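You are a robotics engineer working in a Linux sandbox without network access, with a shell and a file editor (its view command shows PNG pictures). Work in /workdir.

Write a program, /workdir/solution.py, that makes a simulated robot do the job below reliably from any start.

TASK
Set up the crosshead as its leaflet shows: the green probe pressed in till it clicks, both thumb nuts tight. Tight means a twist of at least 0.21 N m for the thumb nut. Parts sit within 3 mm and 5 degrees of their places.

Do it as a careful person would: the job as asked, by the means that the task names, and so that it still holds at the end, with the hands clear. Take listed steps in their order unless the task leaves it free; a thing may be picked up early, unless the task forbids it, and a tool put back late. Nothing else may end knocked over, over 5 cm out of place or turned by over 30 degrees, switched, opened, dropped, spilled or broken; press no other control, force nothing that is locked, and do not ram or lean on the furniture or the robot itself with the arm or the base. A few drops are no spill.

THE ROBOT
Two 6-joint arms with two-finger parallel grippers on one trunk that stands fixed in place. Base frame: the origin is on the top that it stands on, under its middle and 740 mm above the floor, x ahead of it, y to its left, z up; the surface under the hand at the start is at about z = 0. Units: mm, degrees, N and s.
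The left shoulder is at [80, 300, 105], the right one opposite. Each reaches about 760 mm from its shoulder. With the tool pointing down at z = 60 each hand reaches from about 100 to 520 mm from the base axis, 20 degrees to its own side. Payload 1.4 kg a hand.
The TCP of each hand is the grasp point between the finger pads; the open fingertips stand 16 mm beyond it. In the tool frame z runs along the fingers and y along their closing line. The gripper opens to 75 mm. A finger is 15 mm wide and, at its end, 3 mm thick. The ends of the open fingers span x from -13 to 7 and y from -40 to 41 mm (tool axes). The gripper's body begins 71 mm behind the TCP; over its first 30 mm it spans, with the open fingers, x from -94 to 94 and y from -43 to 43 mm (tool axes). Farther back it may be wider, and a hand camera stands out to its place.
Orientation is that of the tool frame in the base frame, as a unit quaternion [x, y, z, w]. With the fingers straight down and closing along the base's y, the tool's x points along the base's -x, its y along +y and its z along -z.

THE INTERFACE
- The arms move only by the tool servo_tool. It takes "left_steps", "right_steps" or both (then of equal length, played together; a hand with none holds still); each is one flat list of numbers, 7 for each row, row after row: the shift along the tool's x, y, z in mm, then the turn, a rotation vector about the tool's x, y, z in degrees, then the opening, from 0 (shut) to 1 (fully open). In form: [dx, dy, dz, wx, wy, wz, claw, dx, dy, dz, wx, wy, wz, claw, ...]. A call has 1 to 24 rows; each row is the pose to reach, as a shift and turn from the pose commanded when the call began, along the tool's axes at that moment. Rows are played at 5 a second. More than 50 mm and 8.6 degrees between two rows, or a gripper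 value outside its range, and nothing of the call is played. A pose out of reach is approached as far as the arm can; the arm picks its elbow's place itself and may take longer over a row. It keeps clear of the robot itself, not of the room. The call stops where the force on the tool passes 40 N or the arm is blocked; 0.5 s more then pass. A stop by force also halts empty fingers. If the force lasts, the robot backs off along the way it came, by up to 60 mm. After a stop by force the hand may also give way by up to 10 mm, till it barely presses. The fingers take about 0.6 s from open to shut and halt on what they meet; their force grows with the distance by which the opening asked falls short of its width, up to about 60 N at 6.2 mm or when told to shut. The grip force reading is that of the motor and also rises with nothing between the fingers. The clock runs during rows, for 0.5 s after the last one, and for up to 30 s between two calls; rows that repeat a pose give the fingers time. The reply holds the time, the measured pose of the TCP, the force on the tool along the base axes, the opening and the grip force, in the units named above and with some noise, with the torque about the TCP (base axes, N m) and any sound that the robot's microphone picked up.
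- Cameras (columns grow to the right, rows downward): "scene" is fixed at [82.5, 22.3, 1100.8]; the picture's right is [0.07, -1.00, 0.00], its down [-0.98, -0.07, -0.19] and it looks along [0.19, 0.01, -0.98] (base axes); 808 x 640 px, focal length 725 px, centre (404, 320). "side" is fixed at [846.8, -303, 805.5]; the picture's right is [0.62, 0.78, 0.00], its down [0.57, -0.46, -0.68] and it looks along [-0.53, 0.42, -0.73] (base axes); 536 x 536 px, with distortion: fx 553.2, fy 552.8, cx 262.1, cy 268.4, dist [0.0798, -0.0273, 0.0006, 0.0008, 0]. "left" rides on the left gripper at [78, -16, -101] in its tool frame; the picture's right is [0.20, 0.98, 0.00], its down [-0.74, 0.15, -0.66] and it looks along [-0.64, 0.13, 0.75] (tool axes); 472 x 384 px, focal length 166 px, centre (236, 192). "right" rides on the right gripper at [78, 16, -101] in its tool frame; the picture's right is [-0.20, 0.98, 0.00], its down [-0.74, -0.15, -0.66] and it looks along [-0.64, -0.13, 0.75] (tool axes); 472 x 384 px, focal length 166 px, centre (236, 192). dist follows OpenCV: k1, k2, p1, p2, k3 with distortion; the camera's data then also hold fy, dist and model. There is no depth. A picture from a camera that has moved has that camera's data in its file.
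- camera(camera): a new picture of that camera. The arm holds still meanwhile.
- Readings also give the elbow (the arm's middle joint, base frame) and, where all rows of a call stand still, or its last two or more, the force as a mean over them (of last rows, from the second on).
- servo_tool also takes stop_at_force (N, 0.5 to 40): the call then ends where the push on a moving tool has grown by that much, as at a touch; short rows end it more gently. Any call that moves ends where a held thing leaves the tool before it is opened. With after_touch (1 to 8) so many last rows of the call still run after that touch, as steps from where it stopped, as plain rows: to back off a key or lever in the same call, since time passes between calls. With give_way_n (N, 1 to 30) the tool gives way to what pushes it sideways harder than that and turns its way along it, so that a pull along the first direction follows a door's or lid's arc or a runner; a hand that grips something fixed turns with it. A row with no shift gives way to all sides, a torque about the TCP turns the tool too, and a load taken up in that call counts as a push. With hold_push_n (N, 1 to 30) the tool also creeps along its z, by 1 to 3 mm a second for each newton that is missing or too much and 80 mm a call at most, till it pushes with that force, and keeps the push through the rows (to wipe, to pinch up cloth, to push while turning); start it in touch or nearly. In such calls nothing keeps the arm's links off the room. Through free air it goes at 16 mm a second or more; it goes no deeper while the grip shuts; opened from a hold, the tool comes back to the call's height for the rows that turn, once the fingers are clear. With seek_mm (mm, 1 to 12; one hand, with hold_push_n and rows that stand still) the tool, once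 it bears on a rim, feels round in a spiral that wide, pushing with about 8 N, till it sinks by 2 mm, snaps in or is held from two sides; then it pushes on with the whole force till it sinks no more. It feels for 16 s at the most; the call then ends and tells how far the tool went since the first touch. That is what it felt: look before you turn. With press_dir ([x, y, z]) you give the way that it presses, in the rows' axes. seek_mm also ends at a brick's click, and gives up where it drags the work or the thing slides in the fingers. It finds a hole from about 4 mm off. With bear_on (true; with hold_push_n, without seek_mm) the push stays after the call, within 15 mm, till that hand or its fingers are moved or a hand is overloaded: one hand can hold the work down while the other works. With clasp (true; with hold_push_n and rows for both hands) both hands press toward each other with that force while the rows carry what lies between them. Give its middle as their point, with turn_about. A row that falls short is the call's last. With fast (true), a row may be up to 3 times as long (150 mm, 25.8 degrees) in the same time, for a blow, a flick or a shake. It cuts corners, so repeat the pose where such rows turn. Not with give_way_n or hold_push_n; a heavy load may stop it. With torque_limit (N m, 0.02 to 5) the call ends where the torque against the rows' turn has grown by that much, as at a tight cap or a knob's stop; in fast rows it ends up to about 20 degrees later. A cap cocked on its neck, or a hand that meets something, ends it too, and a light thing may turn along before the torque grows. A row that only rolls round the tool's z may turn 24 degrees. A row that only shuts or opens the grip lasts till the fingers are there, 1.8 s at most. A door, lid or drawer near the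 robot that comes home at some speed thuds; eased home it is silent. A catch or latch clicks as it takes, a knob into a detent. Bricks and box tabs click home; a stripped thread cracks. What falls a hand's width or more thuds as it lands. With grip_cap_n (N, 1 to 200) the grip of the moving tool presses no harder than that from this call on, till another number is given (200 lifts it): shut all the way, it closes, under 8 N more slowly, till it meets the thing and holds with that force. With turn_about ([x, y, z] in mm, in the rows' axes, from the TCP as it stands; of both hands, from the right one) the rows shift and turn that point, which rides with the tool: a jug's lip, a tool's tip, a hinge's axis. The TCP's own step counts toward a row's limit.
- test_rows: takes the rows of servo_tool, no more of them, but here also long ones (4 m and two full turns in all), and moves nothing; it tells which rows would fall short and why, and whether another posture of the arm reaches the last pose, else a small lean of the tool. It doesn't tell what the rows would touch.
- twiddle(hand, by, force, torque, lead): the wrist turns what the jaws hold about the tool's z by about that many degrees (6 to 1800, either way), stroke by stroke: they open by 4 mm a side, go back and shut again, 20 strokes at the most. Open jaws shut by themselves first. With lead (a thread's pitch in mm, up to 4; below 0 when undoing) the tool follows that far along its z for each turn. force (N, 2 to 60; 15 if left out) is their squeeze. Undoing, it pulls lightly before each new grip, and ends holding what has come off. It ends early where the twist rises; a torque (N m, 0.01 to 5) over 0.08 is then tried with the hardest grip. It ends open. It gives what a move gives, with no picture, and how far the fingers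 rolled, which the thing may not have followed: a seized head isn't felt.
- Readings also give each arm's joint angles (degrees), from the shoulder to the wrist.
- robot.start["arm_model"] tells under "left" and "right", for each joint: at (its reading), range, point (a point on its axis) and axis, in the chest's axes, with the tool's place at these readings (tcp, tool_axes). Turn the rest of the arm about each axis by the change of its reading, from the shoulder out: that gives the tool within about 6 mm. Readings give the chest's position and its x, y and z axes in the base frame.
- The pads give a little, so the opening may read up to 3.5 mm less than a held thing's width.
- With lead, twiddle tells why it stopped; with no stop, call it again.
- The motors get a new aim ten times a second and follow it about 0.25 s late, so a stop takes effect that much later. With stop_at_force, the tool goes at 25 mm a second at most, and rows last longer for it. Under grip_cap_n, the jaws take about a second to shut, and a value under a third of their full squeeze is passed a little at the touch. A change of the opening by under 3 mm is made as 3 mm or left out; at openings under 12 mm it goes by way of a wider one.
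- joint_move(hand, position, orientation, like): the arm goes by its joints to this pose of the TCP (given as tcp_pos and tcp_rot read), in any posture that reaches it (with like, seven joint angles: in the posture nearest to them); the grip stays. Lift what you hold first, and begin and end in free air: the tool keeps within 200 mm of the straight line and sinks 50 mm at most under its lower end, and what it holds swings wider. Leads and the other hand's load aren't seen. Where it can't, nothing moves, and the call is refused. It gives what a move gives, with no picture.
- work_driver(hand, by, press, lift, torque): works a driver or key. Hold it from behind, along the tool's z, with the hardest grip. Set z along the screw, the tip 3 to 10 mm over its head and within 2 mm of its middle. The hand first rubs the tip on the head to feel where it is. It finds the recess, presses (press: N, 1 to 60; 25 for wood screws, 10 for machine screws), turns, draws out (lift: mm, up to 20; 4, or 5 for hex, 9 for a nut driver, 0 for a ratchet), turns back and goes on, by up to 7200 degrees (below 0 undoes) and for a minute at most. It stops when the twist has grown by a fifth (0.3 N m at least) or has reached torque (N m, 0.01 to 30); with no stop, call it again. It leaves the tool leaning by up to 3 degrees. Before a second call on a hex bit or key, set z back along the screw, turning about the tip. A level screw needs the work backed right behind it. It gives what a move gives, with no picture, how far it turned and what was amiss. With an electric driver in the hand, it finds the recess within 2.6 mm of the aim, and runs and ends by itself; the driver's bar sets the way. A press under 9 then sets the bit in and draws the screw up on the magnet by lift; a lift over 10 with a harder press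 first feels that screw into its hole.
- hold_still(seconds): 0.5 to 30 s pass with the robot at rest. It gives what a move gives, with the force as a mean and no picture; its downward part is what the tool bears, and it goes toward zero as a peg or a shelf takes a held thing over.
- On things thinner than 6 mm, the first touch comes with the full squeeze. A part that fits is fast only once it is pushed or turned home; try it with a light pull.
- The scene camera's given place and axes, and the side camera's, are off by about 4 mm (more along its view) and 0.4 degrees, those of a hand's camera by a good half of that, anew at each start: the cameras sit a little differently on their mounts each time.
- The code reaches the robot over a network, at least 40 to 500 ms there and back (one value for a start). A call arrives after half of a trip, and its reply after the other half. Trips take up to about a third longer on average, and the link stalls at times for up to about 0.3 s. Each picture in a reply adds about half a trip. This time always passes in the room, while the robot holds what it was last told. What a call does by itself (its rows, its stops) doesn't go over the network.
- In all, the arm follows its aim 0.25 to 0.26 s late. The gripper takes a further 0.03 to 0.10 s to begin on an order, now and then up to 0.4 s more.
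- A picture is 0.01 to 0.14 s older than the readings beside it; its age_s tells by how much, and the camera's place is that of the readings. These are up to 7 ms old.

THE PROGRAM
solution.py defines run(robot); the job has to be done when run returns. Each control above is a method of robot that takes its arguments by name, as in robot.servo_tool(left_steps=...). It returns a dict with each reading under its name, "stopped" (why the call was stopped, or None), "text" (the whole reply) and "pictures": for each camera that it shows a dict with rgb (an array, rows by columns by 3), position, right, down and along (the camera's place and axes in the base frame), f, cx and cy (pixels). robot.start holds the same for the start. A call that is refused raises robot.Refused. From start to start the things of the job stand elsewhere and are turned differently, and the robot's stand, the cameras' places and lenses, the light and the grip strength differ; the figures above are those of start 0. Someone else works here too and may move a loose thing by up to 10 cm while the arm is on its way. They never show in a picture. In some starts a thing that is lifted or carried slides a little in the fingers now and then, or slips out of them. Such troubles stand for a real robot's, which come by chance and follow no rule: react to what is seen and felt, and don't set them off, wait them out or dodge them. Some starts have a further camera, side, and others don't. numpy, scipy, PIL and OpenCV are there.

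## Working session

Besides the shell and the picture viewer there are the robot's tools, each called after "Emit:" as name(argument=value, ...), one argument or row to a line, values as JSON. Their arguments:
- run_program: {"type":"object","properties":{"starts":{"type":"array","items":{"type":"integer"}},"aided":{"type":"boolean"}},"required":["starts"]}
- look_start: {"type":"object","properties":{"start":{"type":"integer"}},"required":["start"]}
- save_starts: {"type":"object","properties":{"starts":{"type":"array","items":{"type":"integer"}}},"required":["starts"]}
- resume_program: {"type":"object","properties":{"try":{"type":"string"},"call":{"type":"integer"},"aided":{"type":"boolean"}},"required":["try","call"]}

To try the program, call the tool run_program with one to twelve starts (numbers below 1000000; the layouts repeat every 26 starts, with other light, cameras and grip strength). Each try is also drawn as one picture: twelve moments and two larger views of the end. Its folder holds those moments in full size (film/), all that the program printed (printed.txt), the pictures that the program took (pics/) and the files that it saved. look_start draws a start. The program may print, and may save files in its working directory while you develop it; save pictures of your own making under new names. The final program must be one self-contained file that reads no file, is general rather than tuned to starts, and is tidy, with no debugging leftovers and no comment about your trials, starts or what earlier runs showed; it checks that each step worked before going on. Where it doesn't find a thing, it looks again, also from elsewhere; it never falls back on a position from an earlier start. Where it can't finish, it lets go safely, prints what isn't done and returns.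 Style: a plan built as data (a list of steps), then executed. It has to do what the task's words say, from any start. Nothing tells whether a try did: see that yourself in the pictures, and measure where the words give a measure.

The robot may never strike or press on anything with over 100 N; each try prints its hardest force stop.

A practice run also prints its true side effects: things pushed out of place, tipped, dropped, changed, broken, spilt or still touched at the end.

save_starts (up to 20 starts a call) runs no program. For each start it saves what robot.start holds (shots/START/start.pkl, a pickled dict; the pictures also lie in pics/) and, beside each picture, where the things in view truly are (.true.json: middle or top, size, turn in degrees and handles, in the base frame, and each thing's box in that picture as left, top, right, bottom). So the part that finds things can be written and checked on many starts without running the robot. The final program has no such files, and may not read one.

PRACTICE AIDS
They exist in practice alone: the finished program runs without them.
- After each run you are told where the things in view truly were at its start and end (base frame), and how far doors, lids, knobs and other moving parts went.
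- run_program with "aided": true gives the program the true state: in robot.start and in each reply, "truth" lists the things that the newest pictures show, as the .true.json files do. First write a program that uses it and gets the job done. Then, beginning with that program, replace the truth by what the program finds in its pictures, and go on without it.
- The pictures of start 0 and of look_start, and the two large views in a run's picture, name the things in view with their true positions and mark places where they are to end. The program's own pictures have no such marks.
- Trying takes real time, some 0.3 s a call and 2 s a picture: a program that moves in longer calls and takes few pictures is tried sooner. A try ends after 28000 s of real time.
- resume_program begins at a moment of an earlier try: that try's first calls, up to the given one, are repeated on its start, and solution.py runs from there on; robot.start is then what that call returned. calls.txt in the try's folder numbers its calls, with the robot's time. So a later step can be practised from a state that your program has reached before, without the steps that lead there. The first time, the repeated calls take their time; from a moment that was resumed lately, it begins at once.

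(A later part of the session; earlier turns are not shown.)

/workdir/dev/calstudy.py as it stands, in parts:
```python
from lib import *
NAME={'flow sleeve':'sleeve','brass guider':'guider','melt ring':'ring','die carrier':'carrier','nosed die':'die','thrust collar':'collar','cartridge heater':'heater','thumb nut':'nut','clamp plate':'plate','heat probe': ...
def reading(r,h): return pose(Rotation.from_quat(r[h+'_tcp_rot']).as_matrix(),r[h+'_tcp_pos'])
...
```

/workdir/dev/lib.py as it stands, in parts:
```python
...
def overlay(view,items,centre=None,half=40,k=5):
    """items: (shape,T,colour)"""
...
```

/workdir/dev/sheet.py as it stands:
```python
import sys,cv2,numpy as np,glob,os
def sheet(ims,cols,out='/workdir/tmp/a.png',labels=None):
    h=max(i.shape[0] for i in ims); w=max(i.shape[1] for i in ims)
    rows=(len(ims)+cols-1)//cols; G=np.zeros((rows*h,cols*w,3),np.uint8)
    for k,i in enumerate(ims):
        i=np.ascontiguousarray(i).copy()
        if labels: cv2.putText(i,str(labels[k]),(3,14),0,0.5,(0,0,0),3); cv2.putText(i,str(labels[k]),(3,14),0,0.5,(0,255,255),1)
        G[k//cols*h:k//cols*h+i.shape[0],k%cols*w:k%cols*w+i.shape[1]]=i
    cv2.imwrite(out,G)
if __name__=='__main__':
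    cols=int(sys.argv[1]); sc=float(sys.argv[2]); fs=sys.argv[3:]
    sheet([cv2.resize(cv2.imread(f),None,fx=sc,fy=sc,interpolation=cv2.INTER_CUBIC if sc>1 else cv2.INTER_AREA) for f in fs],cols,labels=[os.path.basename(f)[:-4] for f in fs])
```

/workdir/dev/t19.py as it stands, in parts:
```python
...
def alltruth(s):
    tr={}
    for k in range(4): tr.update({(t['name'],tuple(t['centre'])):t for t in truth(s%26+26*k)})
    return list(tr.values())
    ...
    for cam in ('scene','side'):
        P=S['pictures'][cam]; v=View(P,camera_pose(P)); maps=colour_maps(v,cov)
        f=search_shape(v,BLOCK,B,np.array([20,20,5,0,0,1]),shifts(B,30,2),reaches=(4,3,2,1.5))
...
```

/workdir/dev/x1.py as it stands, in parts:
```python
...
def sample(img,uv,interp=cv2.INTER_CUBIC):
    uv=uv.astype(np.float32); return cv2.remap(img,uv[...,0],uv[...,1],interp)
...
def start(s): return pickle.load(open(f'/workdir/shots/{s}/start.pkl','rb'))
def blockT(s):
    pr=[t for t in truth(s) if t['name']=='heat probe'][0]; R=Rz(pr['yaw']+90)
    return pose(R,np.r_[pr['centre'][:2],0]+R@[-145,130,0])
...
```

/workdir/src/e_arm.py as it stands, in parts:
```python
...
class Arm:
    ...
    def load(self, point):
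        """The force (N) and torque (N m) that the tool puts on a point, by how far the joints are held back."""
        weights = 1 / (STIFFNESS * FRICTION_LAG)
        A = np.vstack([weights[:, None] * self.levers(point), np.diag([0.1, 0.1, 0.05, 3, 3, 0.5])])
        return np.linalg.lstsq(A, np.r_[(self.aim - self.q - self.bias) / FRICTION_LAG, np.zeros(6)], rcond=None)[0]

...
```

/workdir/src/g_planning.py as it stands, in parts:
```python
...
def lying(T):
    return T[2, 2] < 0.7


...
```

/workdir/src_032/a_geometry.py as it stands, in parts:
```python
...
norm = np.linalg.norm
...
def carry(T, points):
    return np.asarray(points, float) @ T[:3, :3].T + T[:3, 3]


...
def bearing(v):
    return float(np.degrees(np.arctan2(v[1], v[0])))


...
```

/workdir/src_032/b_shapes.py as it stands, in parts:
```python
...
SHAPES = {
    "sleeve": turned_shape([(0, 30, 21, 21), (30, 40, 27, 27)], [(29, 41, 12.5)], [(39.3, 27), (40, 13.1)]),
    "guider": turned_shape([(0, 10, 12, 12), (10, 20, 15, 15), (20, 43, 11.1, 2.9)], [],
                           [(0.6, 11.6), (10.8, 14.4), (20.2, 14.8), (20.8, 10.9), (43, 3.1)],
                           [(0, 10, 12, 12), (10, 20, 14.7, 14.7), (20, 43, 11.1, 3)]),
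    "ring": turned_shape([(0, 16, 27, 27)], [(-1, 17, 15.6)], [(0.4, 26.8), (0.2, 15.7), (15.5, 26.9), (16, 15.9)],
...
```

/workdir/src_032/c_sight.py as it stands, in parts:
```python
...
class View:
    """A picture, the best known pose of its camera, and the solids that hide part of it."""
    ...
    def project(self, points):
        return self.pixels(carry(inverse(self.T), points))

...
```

```bash
cd /workdir/dev; cat > t42.py <<'E'
from lib import *
from calstudy import NAME
from t19 import alltruth
import collections
res=collections.defaultdict(list); miss=collections.defaultdict(list)
for s in range(104):
    d=pickle.load(open(f'/workdir/tmp/c2_{s}.pkl','rb')); tr=[t for t in alltruth(s) if t['name'] in NAME]
    for cam,(ag,found,vis,T,leaf) in d.items():
        for kind,sc,a,cnt,P in found:
            c=carry(P,SHAPES[kind].middle)
            m=[t for t in tr if NAME[t['name']]==kind and norm((np.array(t['centre'])-c)[:2])<14 and abs(t['centre'][2]-c[2])<10]
            res[cam,kind+('L' if lying(P) else ''),bool(m)].append((sc,a,cnt,s))
        for t in vis:
            k=NAME[t['name']]
            if not any(kind==k and norm((np.array(t['centre'])-carry(P,SHAPES[k].middle))[:2])<14 for kind,sc,a,cnt,P in found): miss[cam,k].append((s,np.round(t['centre']).tolist()))
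for key in sorted(res):
    a=np.array(res[key]); q=(0,2,10,50) if key[2] else (50,90,98,100)
    print(key,len(a),'score',np.percentile(a[:,0],q),'agree',np.percentile(a[:,1],q),'prod',np.percentile(a[:,0]*np.minimum(1,a[:,1]/.7)**.5,q),np.percentile(a[:,0]*np.minimum(1,a[:,1]/.7)**1.5,q))
for k in sorted(miss): print(k,len(miss[k]),miss[k][:8])
E
python t42.py
```

```text
('scene', 'carrier', False) 1086 score [0.42 0.57 0.66 1.09] agree [0.2  0.32 0.48 0.85] prod [0.22 0.35 0.48 1.09] [0.06 0.15 0.31 1.09]
('scene', 'carrier', True) 130 score [0.27 0.32 0.38 0.73] agree [0.15 0.22 0.28 0.66] prod [0.15 0.18 0.24 0.73] [0.03 0.07 0.1  0.73]
('scene', 'collar', False) 909 score [0.47 0.58 0.79 1.03] agree [0.31 0.5  0.6  1.  ] prod [0.31 0.48 0.6  1.03] [0.14 0.32 0.45 1.03]
('scene', 'collar', True) 180 score [0.51 0.87 1.02 1.03] agree [0.75 0.98 1.   1.  ] prod [0.51 0.87 1.02 1.03] [0.51 0.87 1.02 1.03]
('scene', 'die', False) 1076 score [0.62 0.67 0.78 1.03] agree [0.23 0.32 0.4  0.8 ] prod [0.35 0.42 0.48 1.03] [0.11 0.19 0.25 1.03]
('scene', 'die', True) 80 score [0.7  0.85 1.01 1.04] agree [0.37 0.45 0.85 0.95] prod [0.51 0.68 1.01 1.04] [0.27 0.44 1.01 1.04]
('scene', 'guider', False) 1143 score [0.41 0.52 0.6  0.68] agree [0.22 0.4  0.56 0.64] prod [0.22 0.37 0.42 0.52] [0.07 0.2  0.32 0.38]
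('scene', 'guider', True) 102 score [0.34 0.35 0.39 1.06] agree [0.11 0.2  0.24 0.84] prod [0.18 0.19 0.23 1.05] [0.03 0.05 0.08 1.05]
('scene', 'heater', False) 583 score [0.78 0.93 0.99 1.01] agree [0.26 0.45 0.55 0.96] prod [0.49 0.64 0.79 1.01] [0.18 0.4  0.58 1.01]
('scene', 'heater', True) 360 score [0.69 0.81 0.95 1.01] agree [0.14 0.35 0.45 0.88] prod [0.32 0.58 0.77 1.01] [0.07 0.29 0.49 1.01]
('scene', 'heaterL', False) 999 score [0.38 0.49 0.58 0.69] agree [0.32 0.48 0.61 0.76] prod [0.26 0.38 0.47 0.55] [0.12 0.26 0.36 0.53]
('scene', 'heaterL', True) 12 score [0.35 0.35 0.36 0.47] agree [0.22 0.23 0.25 0.39] prod [0.22 0.23 0.25 0.31] [0.07 0.08 0.09 0.16]
('scene', 'nut', False) 1043 score [0.34 0.51 0.59 1.04] agree [0.27 0.59 0.86 1.  ] prod [0.21 0.45 0.55 1.04] [0.08 0.37 0.54 1.04]
('scene', 'nut', True) 194 score [0.32 0.33 0.97 1.04] agree [0.22 0.41 0.98 1.  ] prod [0.18 0.25 0.97 1.04] [0.06 0.15 0.97 1.04]
('scene', 'plate', False) 1145 score [0.51 0.55 0.65 1.03] agree [0.14 0.21 0.26 0.91] prod [0.22 0.28 0.33 1.03] [0.04 0.08 0.12 1.03]
('scene', 'plate', True) 92 score [0.57 0.69 0.94 1.03] agree [0.32 0.4  0.85 0.93] prod [0.39 0.61 0.94 1.03] [0.19 0.32 0.94 1.03]
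('scene', 'probe', False) 2 score [0.74 0.99 1.03 1.05] agree [0.62 0.9  0.96 0.98] prod [0.66 0.97 1.03 1.05] [0.57 0.95 1.03 1.05]
('scene', 'probe', True) 90 score [0.64 0.79 0.96 1.05] agree [0.38 0.41 0.45 0.99] prod [0.64 0.73 0.79 1.04] [0.4  0.44 0.51 1.04]
('scene', 'ring', False) 1141 score [0.4  0.46 0.49 1.03] agree [0.1  0.2  0.5  0.92] prod [0.15 0.23 0.35 1.03] [0.02 0.07 0.24 1.03]
('scene', 'ring', True) 102 score [0.33 0.37 0.41 0.84] agree [0.16 0.2  0.24 0.82] prod [0.19 0.22 0.27 0.84] [0.04 0.07 0.1  0.84]
('scene', 'sleeve', False) 1107 score [0.48 0.68 0.79 1.06] agree [0.21 0.41 0.55 0.99] prod [0.26 0.46 0.66 1.06] [0.08 0.26 0.5  1.06]
('scene', 'sleeve', True) 130 score [0.43 0.48 0.56 1.05] agree [0.17 0.19 0.24 0.88] prod [0.27 0.3  0.33 1.05] [0.08 0.08 0.12 1.05]
('side', 'carrier', False) 1084 score [0.47 0.65 0.83 1.05] agree [0.22 0.36 0.49 0.67] prod [0.26 0.42 0.65 0.88] [0.09 0.2  0.43 0.81]
('side', 'carrier', True) 156 score [0.33 0.36 0.41 0.71] agree [0.17 0.2  0.28 0.74] prod [0.19 0.22 0.27 0.69] [0.04 0.07 0.12 0.64]
('side', 'collar', False) 965 score [0.49 0.7  0.87 0.97] agree [0.33 0.56 0.73 0.92] prod [0.33 0.56 0.7  0.82] [0.16 0.44 0.59 0.78]
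('side', 'collar', True) 168 score [0.39 0.44 0.68 1.02] agree [0.48 0.79 0.94 1.  ] prod [0.35 0.44 0.68 1.02] [0.24 0.44 0.67 1.02]
('side', 'die', False) 989 score [0.59 0.68 0.77 0.89] agree [0.28 0.46 0.58 0.63] prod [0.37 0.5  0.61 0.7 ] [0.15 0.33 0.48 0.59]
('side', 'die', True) 82 score [0.36 0.51 0.83 1.04] agree [0.38 0.69 0.81 0.89] prod [0.26 0.51 0.83 1.04] [0.14 0.51 0.83 1.04]
('side', 'guider', False) 1127 score [0.42 0.54 0.64 0.86] agree [0.22 0.38 0.49 1.  ] prod [0.24 0.36 0.46 0.77] [0.08 0.2  0.31 0.68]
('side', 'guider', True) 104 score [0.25 0.35 0.41 0.78] agree [0.15 0.18 0.25 0.75] prod [0.16 0.21 0.26 0.77] [0.05 0.06 0.09 0.75]
('side', 'heater', False) 750 score [0.79 0.98 1.   1.02] agree [0.31 0.44 0.56 0.77] prod [0.49 0.72 0.77 0.94] [0.22 0.44 0.57 0.82]
('side', 'heater', True) 310 score [0.55 0.65 0.8  0.99] agree [0.23 0.39 0.74 0.88] prod [0.36 0.59 0.73 0.99] [0.13 0.36 0.7  0.99]
('side', 'heaterL', False) 1111 score [0.44 0.63 0.75 1.02] agree [0.4  0.61 0.73 0.98] prod [0.33 0.55 0.66 1.02] [0.2  0.43 0.62 1.02]
('side', 'heaterL', True) 5 score [0.39 0.4  0.43 0.57] agree [0.43 0.44 0.46 0.7 ] prod [0.34 0.35 0.38 0.48] [0.25 0.25 0.26 0.48]
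('side', 'nut', False) 914 score [0.33 0.42 0.56 0.9 ] agree [0.29 0.48 0.66 0.86] prod [0.21 0.31 0.51 0.85] [0.09 0.21 0.44 0.76]
('side', 'nut', True) 184 score [0.27 0.32 0.78 0.99] agree [0.22 0.65 0.89 0.95] prod [0.18 0.3  0.78 0.99] [0.06 0.29 0.78 0.99]
('side', 'plate', False) 1169 score [0.51 0.57 0.65 0.82] agree [0.16 0.26 0.32 0.58] prod [0.24 0.32 0.39 0.55] [0.05 0.12 0.17 0.46]
('side', 'plate', True) 76 score [0.48 0.48 0.6  0.82] agree [0.33 0.39 0.64 0.93] prod [0.36 0.46 0.53 0.82] [0.21 0.25 0.49 0.82]
('side', 'probe', False) 67 score [0.98 1.05 1.07 1.07] agree [0.38 0.54 0.61 0.7 ] prod [0.7  0.89 0.98 0.99] [0.37 0.69 0.84 0.96]
('side', 'probe', True) 97 score [0.26 0.44 0.79 1.05] agree [0.44 0.48 0.56 0.95] prod [0.22 0.44 0.78 1.04] [0.15 0.42 0.63 1.04]
('side', 'ring', False) 1106 score [0.39 0.49 0.72 0.91] agree [0.14 0.28 0.38 0.57] prod [0.17 0.28 0.46 0.66] [0.04 0.1  0.22 0.48]
('side', 'ring', True) 124 score [0.26 0.36 0.41 0.76] agree [0.18 0.21 0.25 0.76] prod [0.16 0.22 0.25 0.68] [0.07 0.07 0.1  0.67]
('side', 'sleeve', False) 1083 score [0.45 0.57 0.71 0.85] agree [0.19 0.34 0.46 0.64] prod [0.24 0.37 0.45 0.77] [0.07 0.17 0.27 0.68]
('side', 'sleeve', True) 99 score [0.4  0.42 0.52 1.04] agree [0.2  0.22 0.28 0.87] prod [0.24 0.29 0.33 1.04] [0.07 0.1  0.13 1.04]
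('scene', 'carrier') 1 [(92, [175.0, -89.0, 11.0])]
('scene', 'collar') 5 [(7, [264.0, -136.0, 5.0]), (7, [251.0, 89.0, 5.0]), (18, [529.0, -199.0, 5.0]), (85, [264.0, -136.0, 5.0]), (92, [559.0, -103.0, 5.0])]
('scene', 'die') 2 [(7, [340.0, 417.0, 13.0]), (96, [583.0, 110.0, 13.0])]
('scene', 'heater') 15 [(7, [142.0, 23.0, 29.0]), (7, [319.0, -97.0, 29.0]), (7, [304.0, -196.0, 29.0]), (7, [469.0, 111.0, 29.0]), (10, [322.0, -76.0, 29.0]), (16, [301.0, 32.0, 29.0]), (20, [440.0, -223.0, 29.0]), (33, [304.0, -196.0, 29.0])]
('scene', 'nut') 5 [(7, [419.0, 95.0, 7.0]), (7, [128.0, -81.0, 7.0]), (12, [547.0, 115.0, 7.0]), (64, [547.0, 115.0, 7.0]), (85, [128.0, -81.0, 7.0])]
('scene', 'plate') 2 [(7, [81.0, 128.0, 5.0]), (85, [81.0, 128.0, 5.0])]
('scene', 'probe') 1 [(7, [329.0, 18.0, 45.0])]
('scene', 'ring') 1 [(7, [197.0, 339.0, 8.0])]
('side', 'collar') 6 [(7, [264.0, -136.0, 5.0]), (8, [166.0, 280.0, 5.0]), (18, [529.0, -199.0, 5.0]), (56, [313.0, -321.0, 5.0]), (60, [166.0, 280.0, 5.0]), (87, [580.0, -61.0, 5.0])]
('side', 'die') 5 [(17, [173.0, 260.0, 13.0]), (43, [173.0, 260.0, 13.0]), (46, [84.0, -122.0, 13.0]), (95, [173.0, 260.0, 13.0]), (96, [583.0, 110.0, 13.0])]
('side', 'guider') 2 [(2, [363.0, 286.0, 22.0]), (87, [165.0, 278.0, 22.0])]
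('side', 'heater') 64 [(0, [421.0, 26.0, 29.0]), (1, [501.0, -10.0, 29.0]), (2, [521.0, 52.0, 29.0]), (4, [353.0, -353.0, 29.0]), (7, [319.0, -97.0, 29.0]), (8, [535.0, 190.0, 29.0]), (11, [408.0, -400.0, 29.0]), (16, [301.0, 32.0, 29.0])]
('side', 'nut') 1 [(12, [547.0, 115.0, 7.0])]
('side', 'plate') 7 [(7, [81.0, 128.0, 5.0]), (19, [318.0, 23.0, 5.0]), (40, [188.0, -228.0, 5.0]), (43, [492.0, 233.0, 5.0]), (56, [488.0, -562.0, 5.0]), (69, [492.0, 233.0, 5.0]), (95, [492.0, 233.0, 5.0])]
('side', 'probe') 3 [(20, [548.0, -166.0, 45.0]), (45, [470.0, 95.0, 45.0]), (56, [470.0, -305.0, 45.0])]
('side', 'sleeve') 2 [(69, [562.0, 528.0, 20.0]), (98, [202.0, -166.0, 20.0])]
```

```bash
cd /workdir/dev; cat > t43.py <<'E'
from lib import *
from calstudy import NAME
from t19 import alltruth
# heaters poorly found in the scene camera
fs=[]
for s in range(26,52):
    d=pickle.load(open(f'/workdir/tmp/c2_{s}.pkl','rb')); tr=[t for t in alltruth(s) if t['name']=='cartridge heater']
    S=start(s)
    out=[]
    for t in tr:
        c=np.array(t['centre'],float); row=[]
        for cam in ('scene','side'):
            ag,found,vis,T,leaf=d[cam]
            m=[(sc,a) for kind,sc,a,cnt,P in found if kind=='heater' and norm((c-carry(P,SHAPES[kind].middle))[:2])<10 and lying(P)==(c[2]<20)]
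            row.append(max(m,key=lambda x:x[0]*x[1]) if m else (0,0))
        if row[0][0]*min(1,row[0][1]/.7)<.8:
            print(s,s%26,c,np.round(row,2).tolist())
            ims=[]
            for cam in ('scene','side'):
                P=S['pictures'][cam]; v=View(P,d[cam][3]); im=overlay(v,[],centre=v.project(c),half=30,k=3)
                cv2.putText(im,'%d %.2f %.2f'%(s,*row[cam=='side']),(2,172),0,.45,(0,255,255),1); ims.append(im)
            fn=f'/workdir/tmp/h{len(fs)}.png'; cv2.imwrite(fn,np.hstack(ims)); fs.append(fn)
    if len(tr)!=4: print(s,'n',len(tr))
print(len(fs)); os.system('python sheet.py 4 1 '+' '.join(fs))
E
python t43.py
```

```text
26 0 [552.  87.  29.] [[1.0, 0.41], [0.0, 0.0]]
26 0 [ 430. -316.   29.] [[0.0, 0.0], [0.96, 0.89]]
29 3 [ 257. -307.   29.] [[0.89, 0.43], [0.97, 0.88]]
30 4 [ 353. -353.   29.] [[0, 0], [0, 0]]
30 4 [ 261. -372.   29.] [[0.0, 0.0], [0.75, 0.9]]
32 6 [ 462. -250.   29.] [[0, 0], [0, 0]]
32 6 [ 660. -359.   29.] [[1.0, 0.41], [1.01, 0.91]]
33 7 [ 304. -196.   29.] [[0.0, 0.0], [1.0, 0.81]]
35 9 [443.  98.  29.] [[0.92, 0.49], [0.86, 0.85]]
36 10 [322. -76.  29.] [[0, 0], [0, 0]]
36 10 [ 578. -463.   29.] [[0.98, 0.49], [1.01, 0.74]]
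39 13 [288. 247.  29.] [[0.95, 0.48], [0.0, 0.0]]
40 14 [ 482. -263.   29.] [[0, 0], [0, 0]]
40 14 [ 350. -311.   29.] [[0.0, 0.0], [0.97, 0.96]]
40 14 [ 567. -364.   29.] [[0, 0], [0, 0]]
42 16 [301.  32.  29.] [[0.74, 0.35], [1.01, 0.91]]
44 18 [ 392. -338.   29.] [[0, 0], [0, 0]]
45 19 [ 499. -130.   29.] [[0.0, 0.0], [1.02, 0.73]]
45 19 [408.  67.  29.] [[0, 0], [0, 0]]
45 19 [226.  19.  29.] [[0.0, 0.0], [1.01, 0.89]]
45 19 [439. 194.  29.] [[0, 0], [0, 0]]
46 20 [ 440. -223.   29.] [[0, 0], [0, 0]]
46 20 [ 482. -373.   29.] [[0.92, 0.55], [0.61, 0.25]]
49 23 [303.   9.  29.] [[1.0, 0.47], [1.0, 0.89]]
50 24 [470. 240.  29.] [[0, 0], [0, 0]]
51 25 [549. 128.  29.] [[0, 0], [0, 0]]
26
```

View /workdir/tmp/a.png

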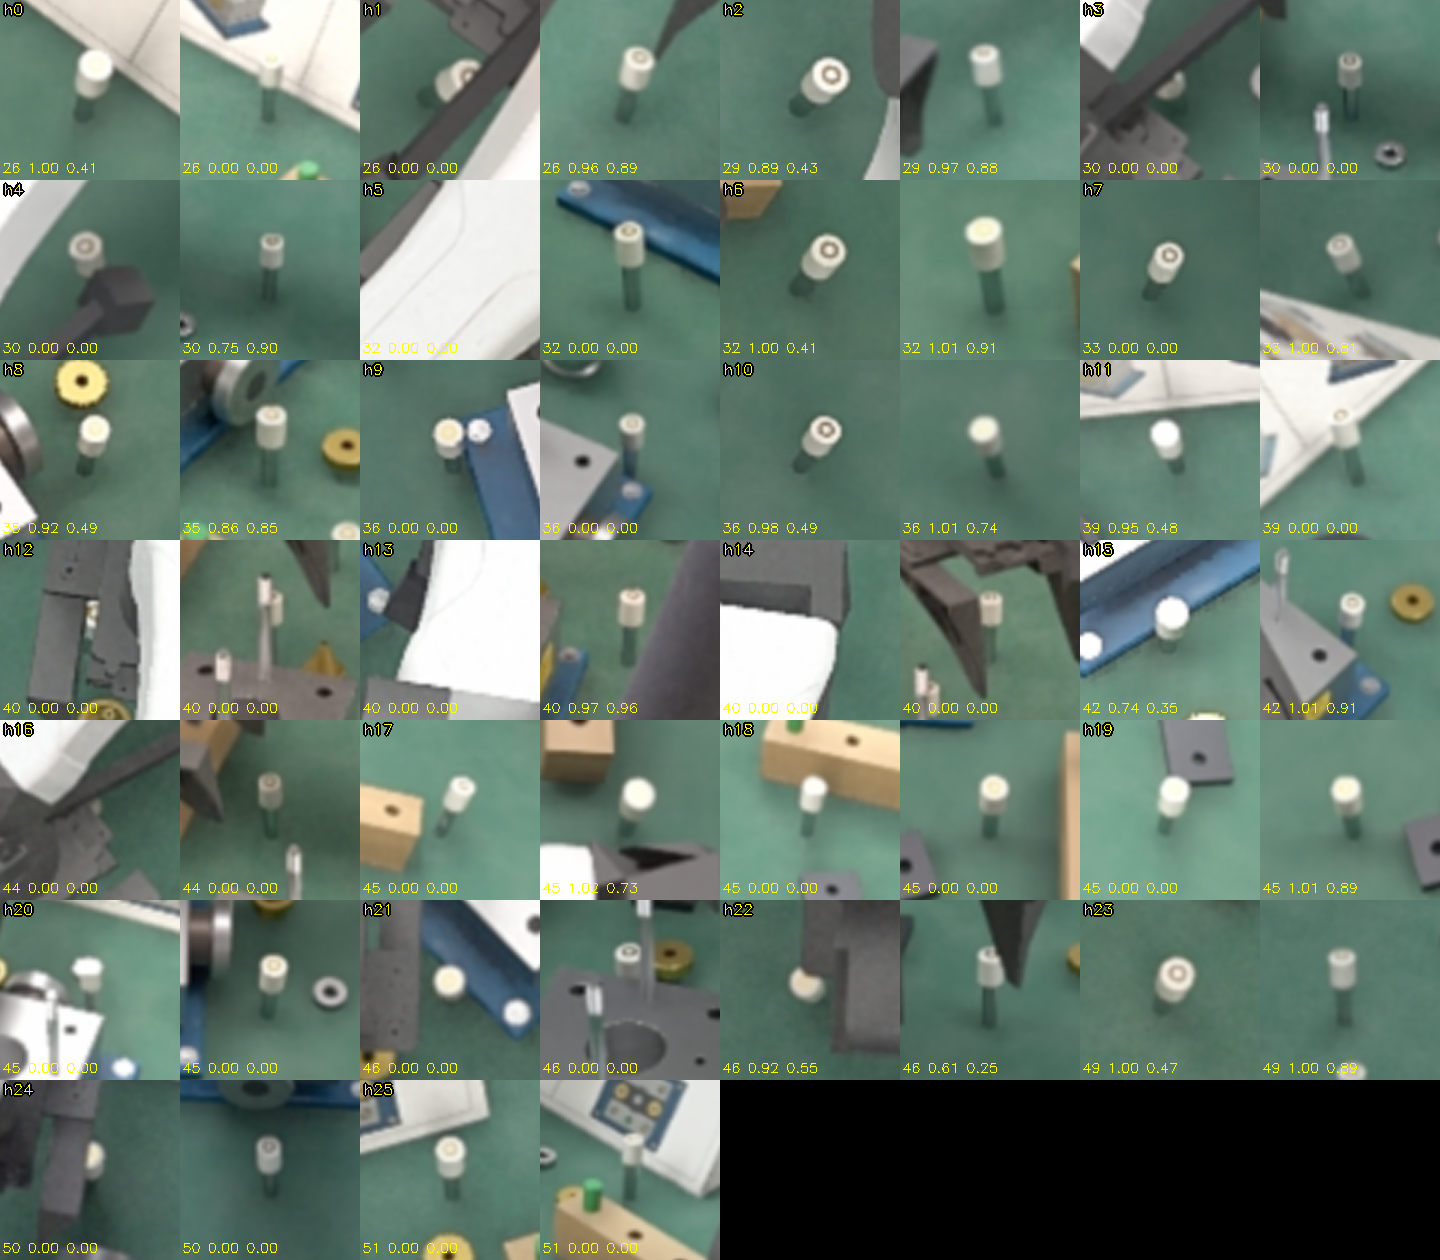

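```bash
cd /workdir/dev; cat > t44.py <<'E'
from lib import *
from x1 import blockT
fs=[]
for s,cam,z in ((35,'scene',14),(42,'scene',14),(36,'scene',14),(35,'side',14),(42,'side',14),(49,'side',14)):
    d=pickle.load(open(f'/workdir/tmp/c2_{s}.pkl','rb')); S=start(s); B=blockT(s%26)
    v=View(S['pictures'][cam],d[cam][3]); g=(np.arange(480)-239.5)/2
    X,Y=np.meshgrid(g,-g); P=np.dstack([X,Y,0*X+z])
    im=sample(v.rgb,v.project(carry(B,P.reshape(-1,3))).reshape(480,480,2),cv2.INTER_CUBIC); im=np.clip(im,0,255).astype(np.uint8)[:,:,::-1].copy()
    for a in range(-100,101,20):
        for b in range(-100,101,20): cv2.circle(im,(240+2*a,240-2*b),1,(0,0,255),-1)
    fn=f'/workdir/tmp/h{len(fs)}.png'; cv2.imwrite(fn,im); fs.append(fn)
os.system('python sheet.py 3 1 '+' '.join(fs))
for s in (33,45,51,26,39):
    d=pickle.load(open(f'/workdir/tmp/c2_{s}.pkl','rb')); print(s,d['scene'][0],d['side'][0],[ (T[:2,3],bearing(T[:,0])) for T in d['scene'][4]],bearing(blockT(s%26)[:,0]),blockT(s%26)[:2,3])
E
python t44.py
```

```text
33 0.4482982510432005 0.8051468681365397 [(array([502.04,  22.63]), -45.00000000000002)] -45.00000000000001 [318.39 212.45]
45 0.8296449717429523 0.8469968548845712 [(array([524.26,  83.56]), 84.0)] 0.0 [325. 225.]
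51 0.5787775784048325 0.8722247888509004 [(array([590.92, 293.68]), 0.0)] 0.0 [325. 225.]
26 0.8866672563170842 0.9807042747920457 [(array([582.5 , 123.53]), 0.0)] 0.0 [325. 125.]
39 0.9057427691388523 0.971458172347087 [(array([405.56, 286.6 ]), 90.0)] 89.99999999999999 [375.  25.]
```

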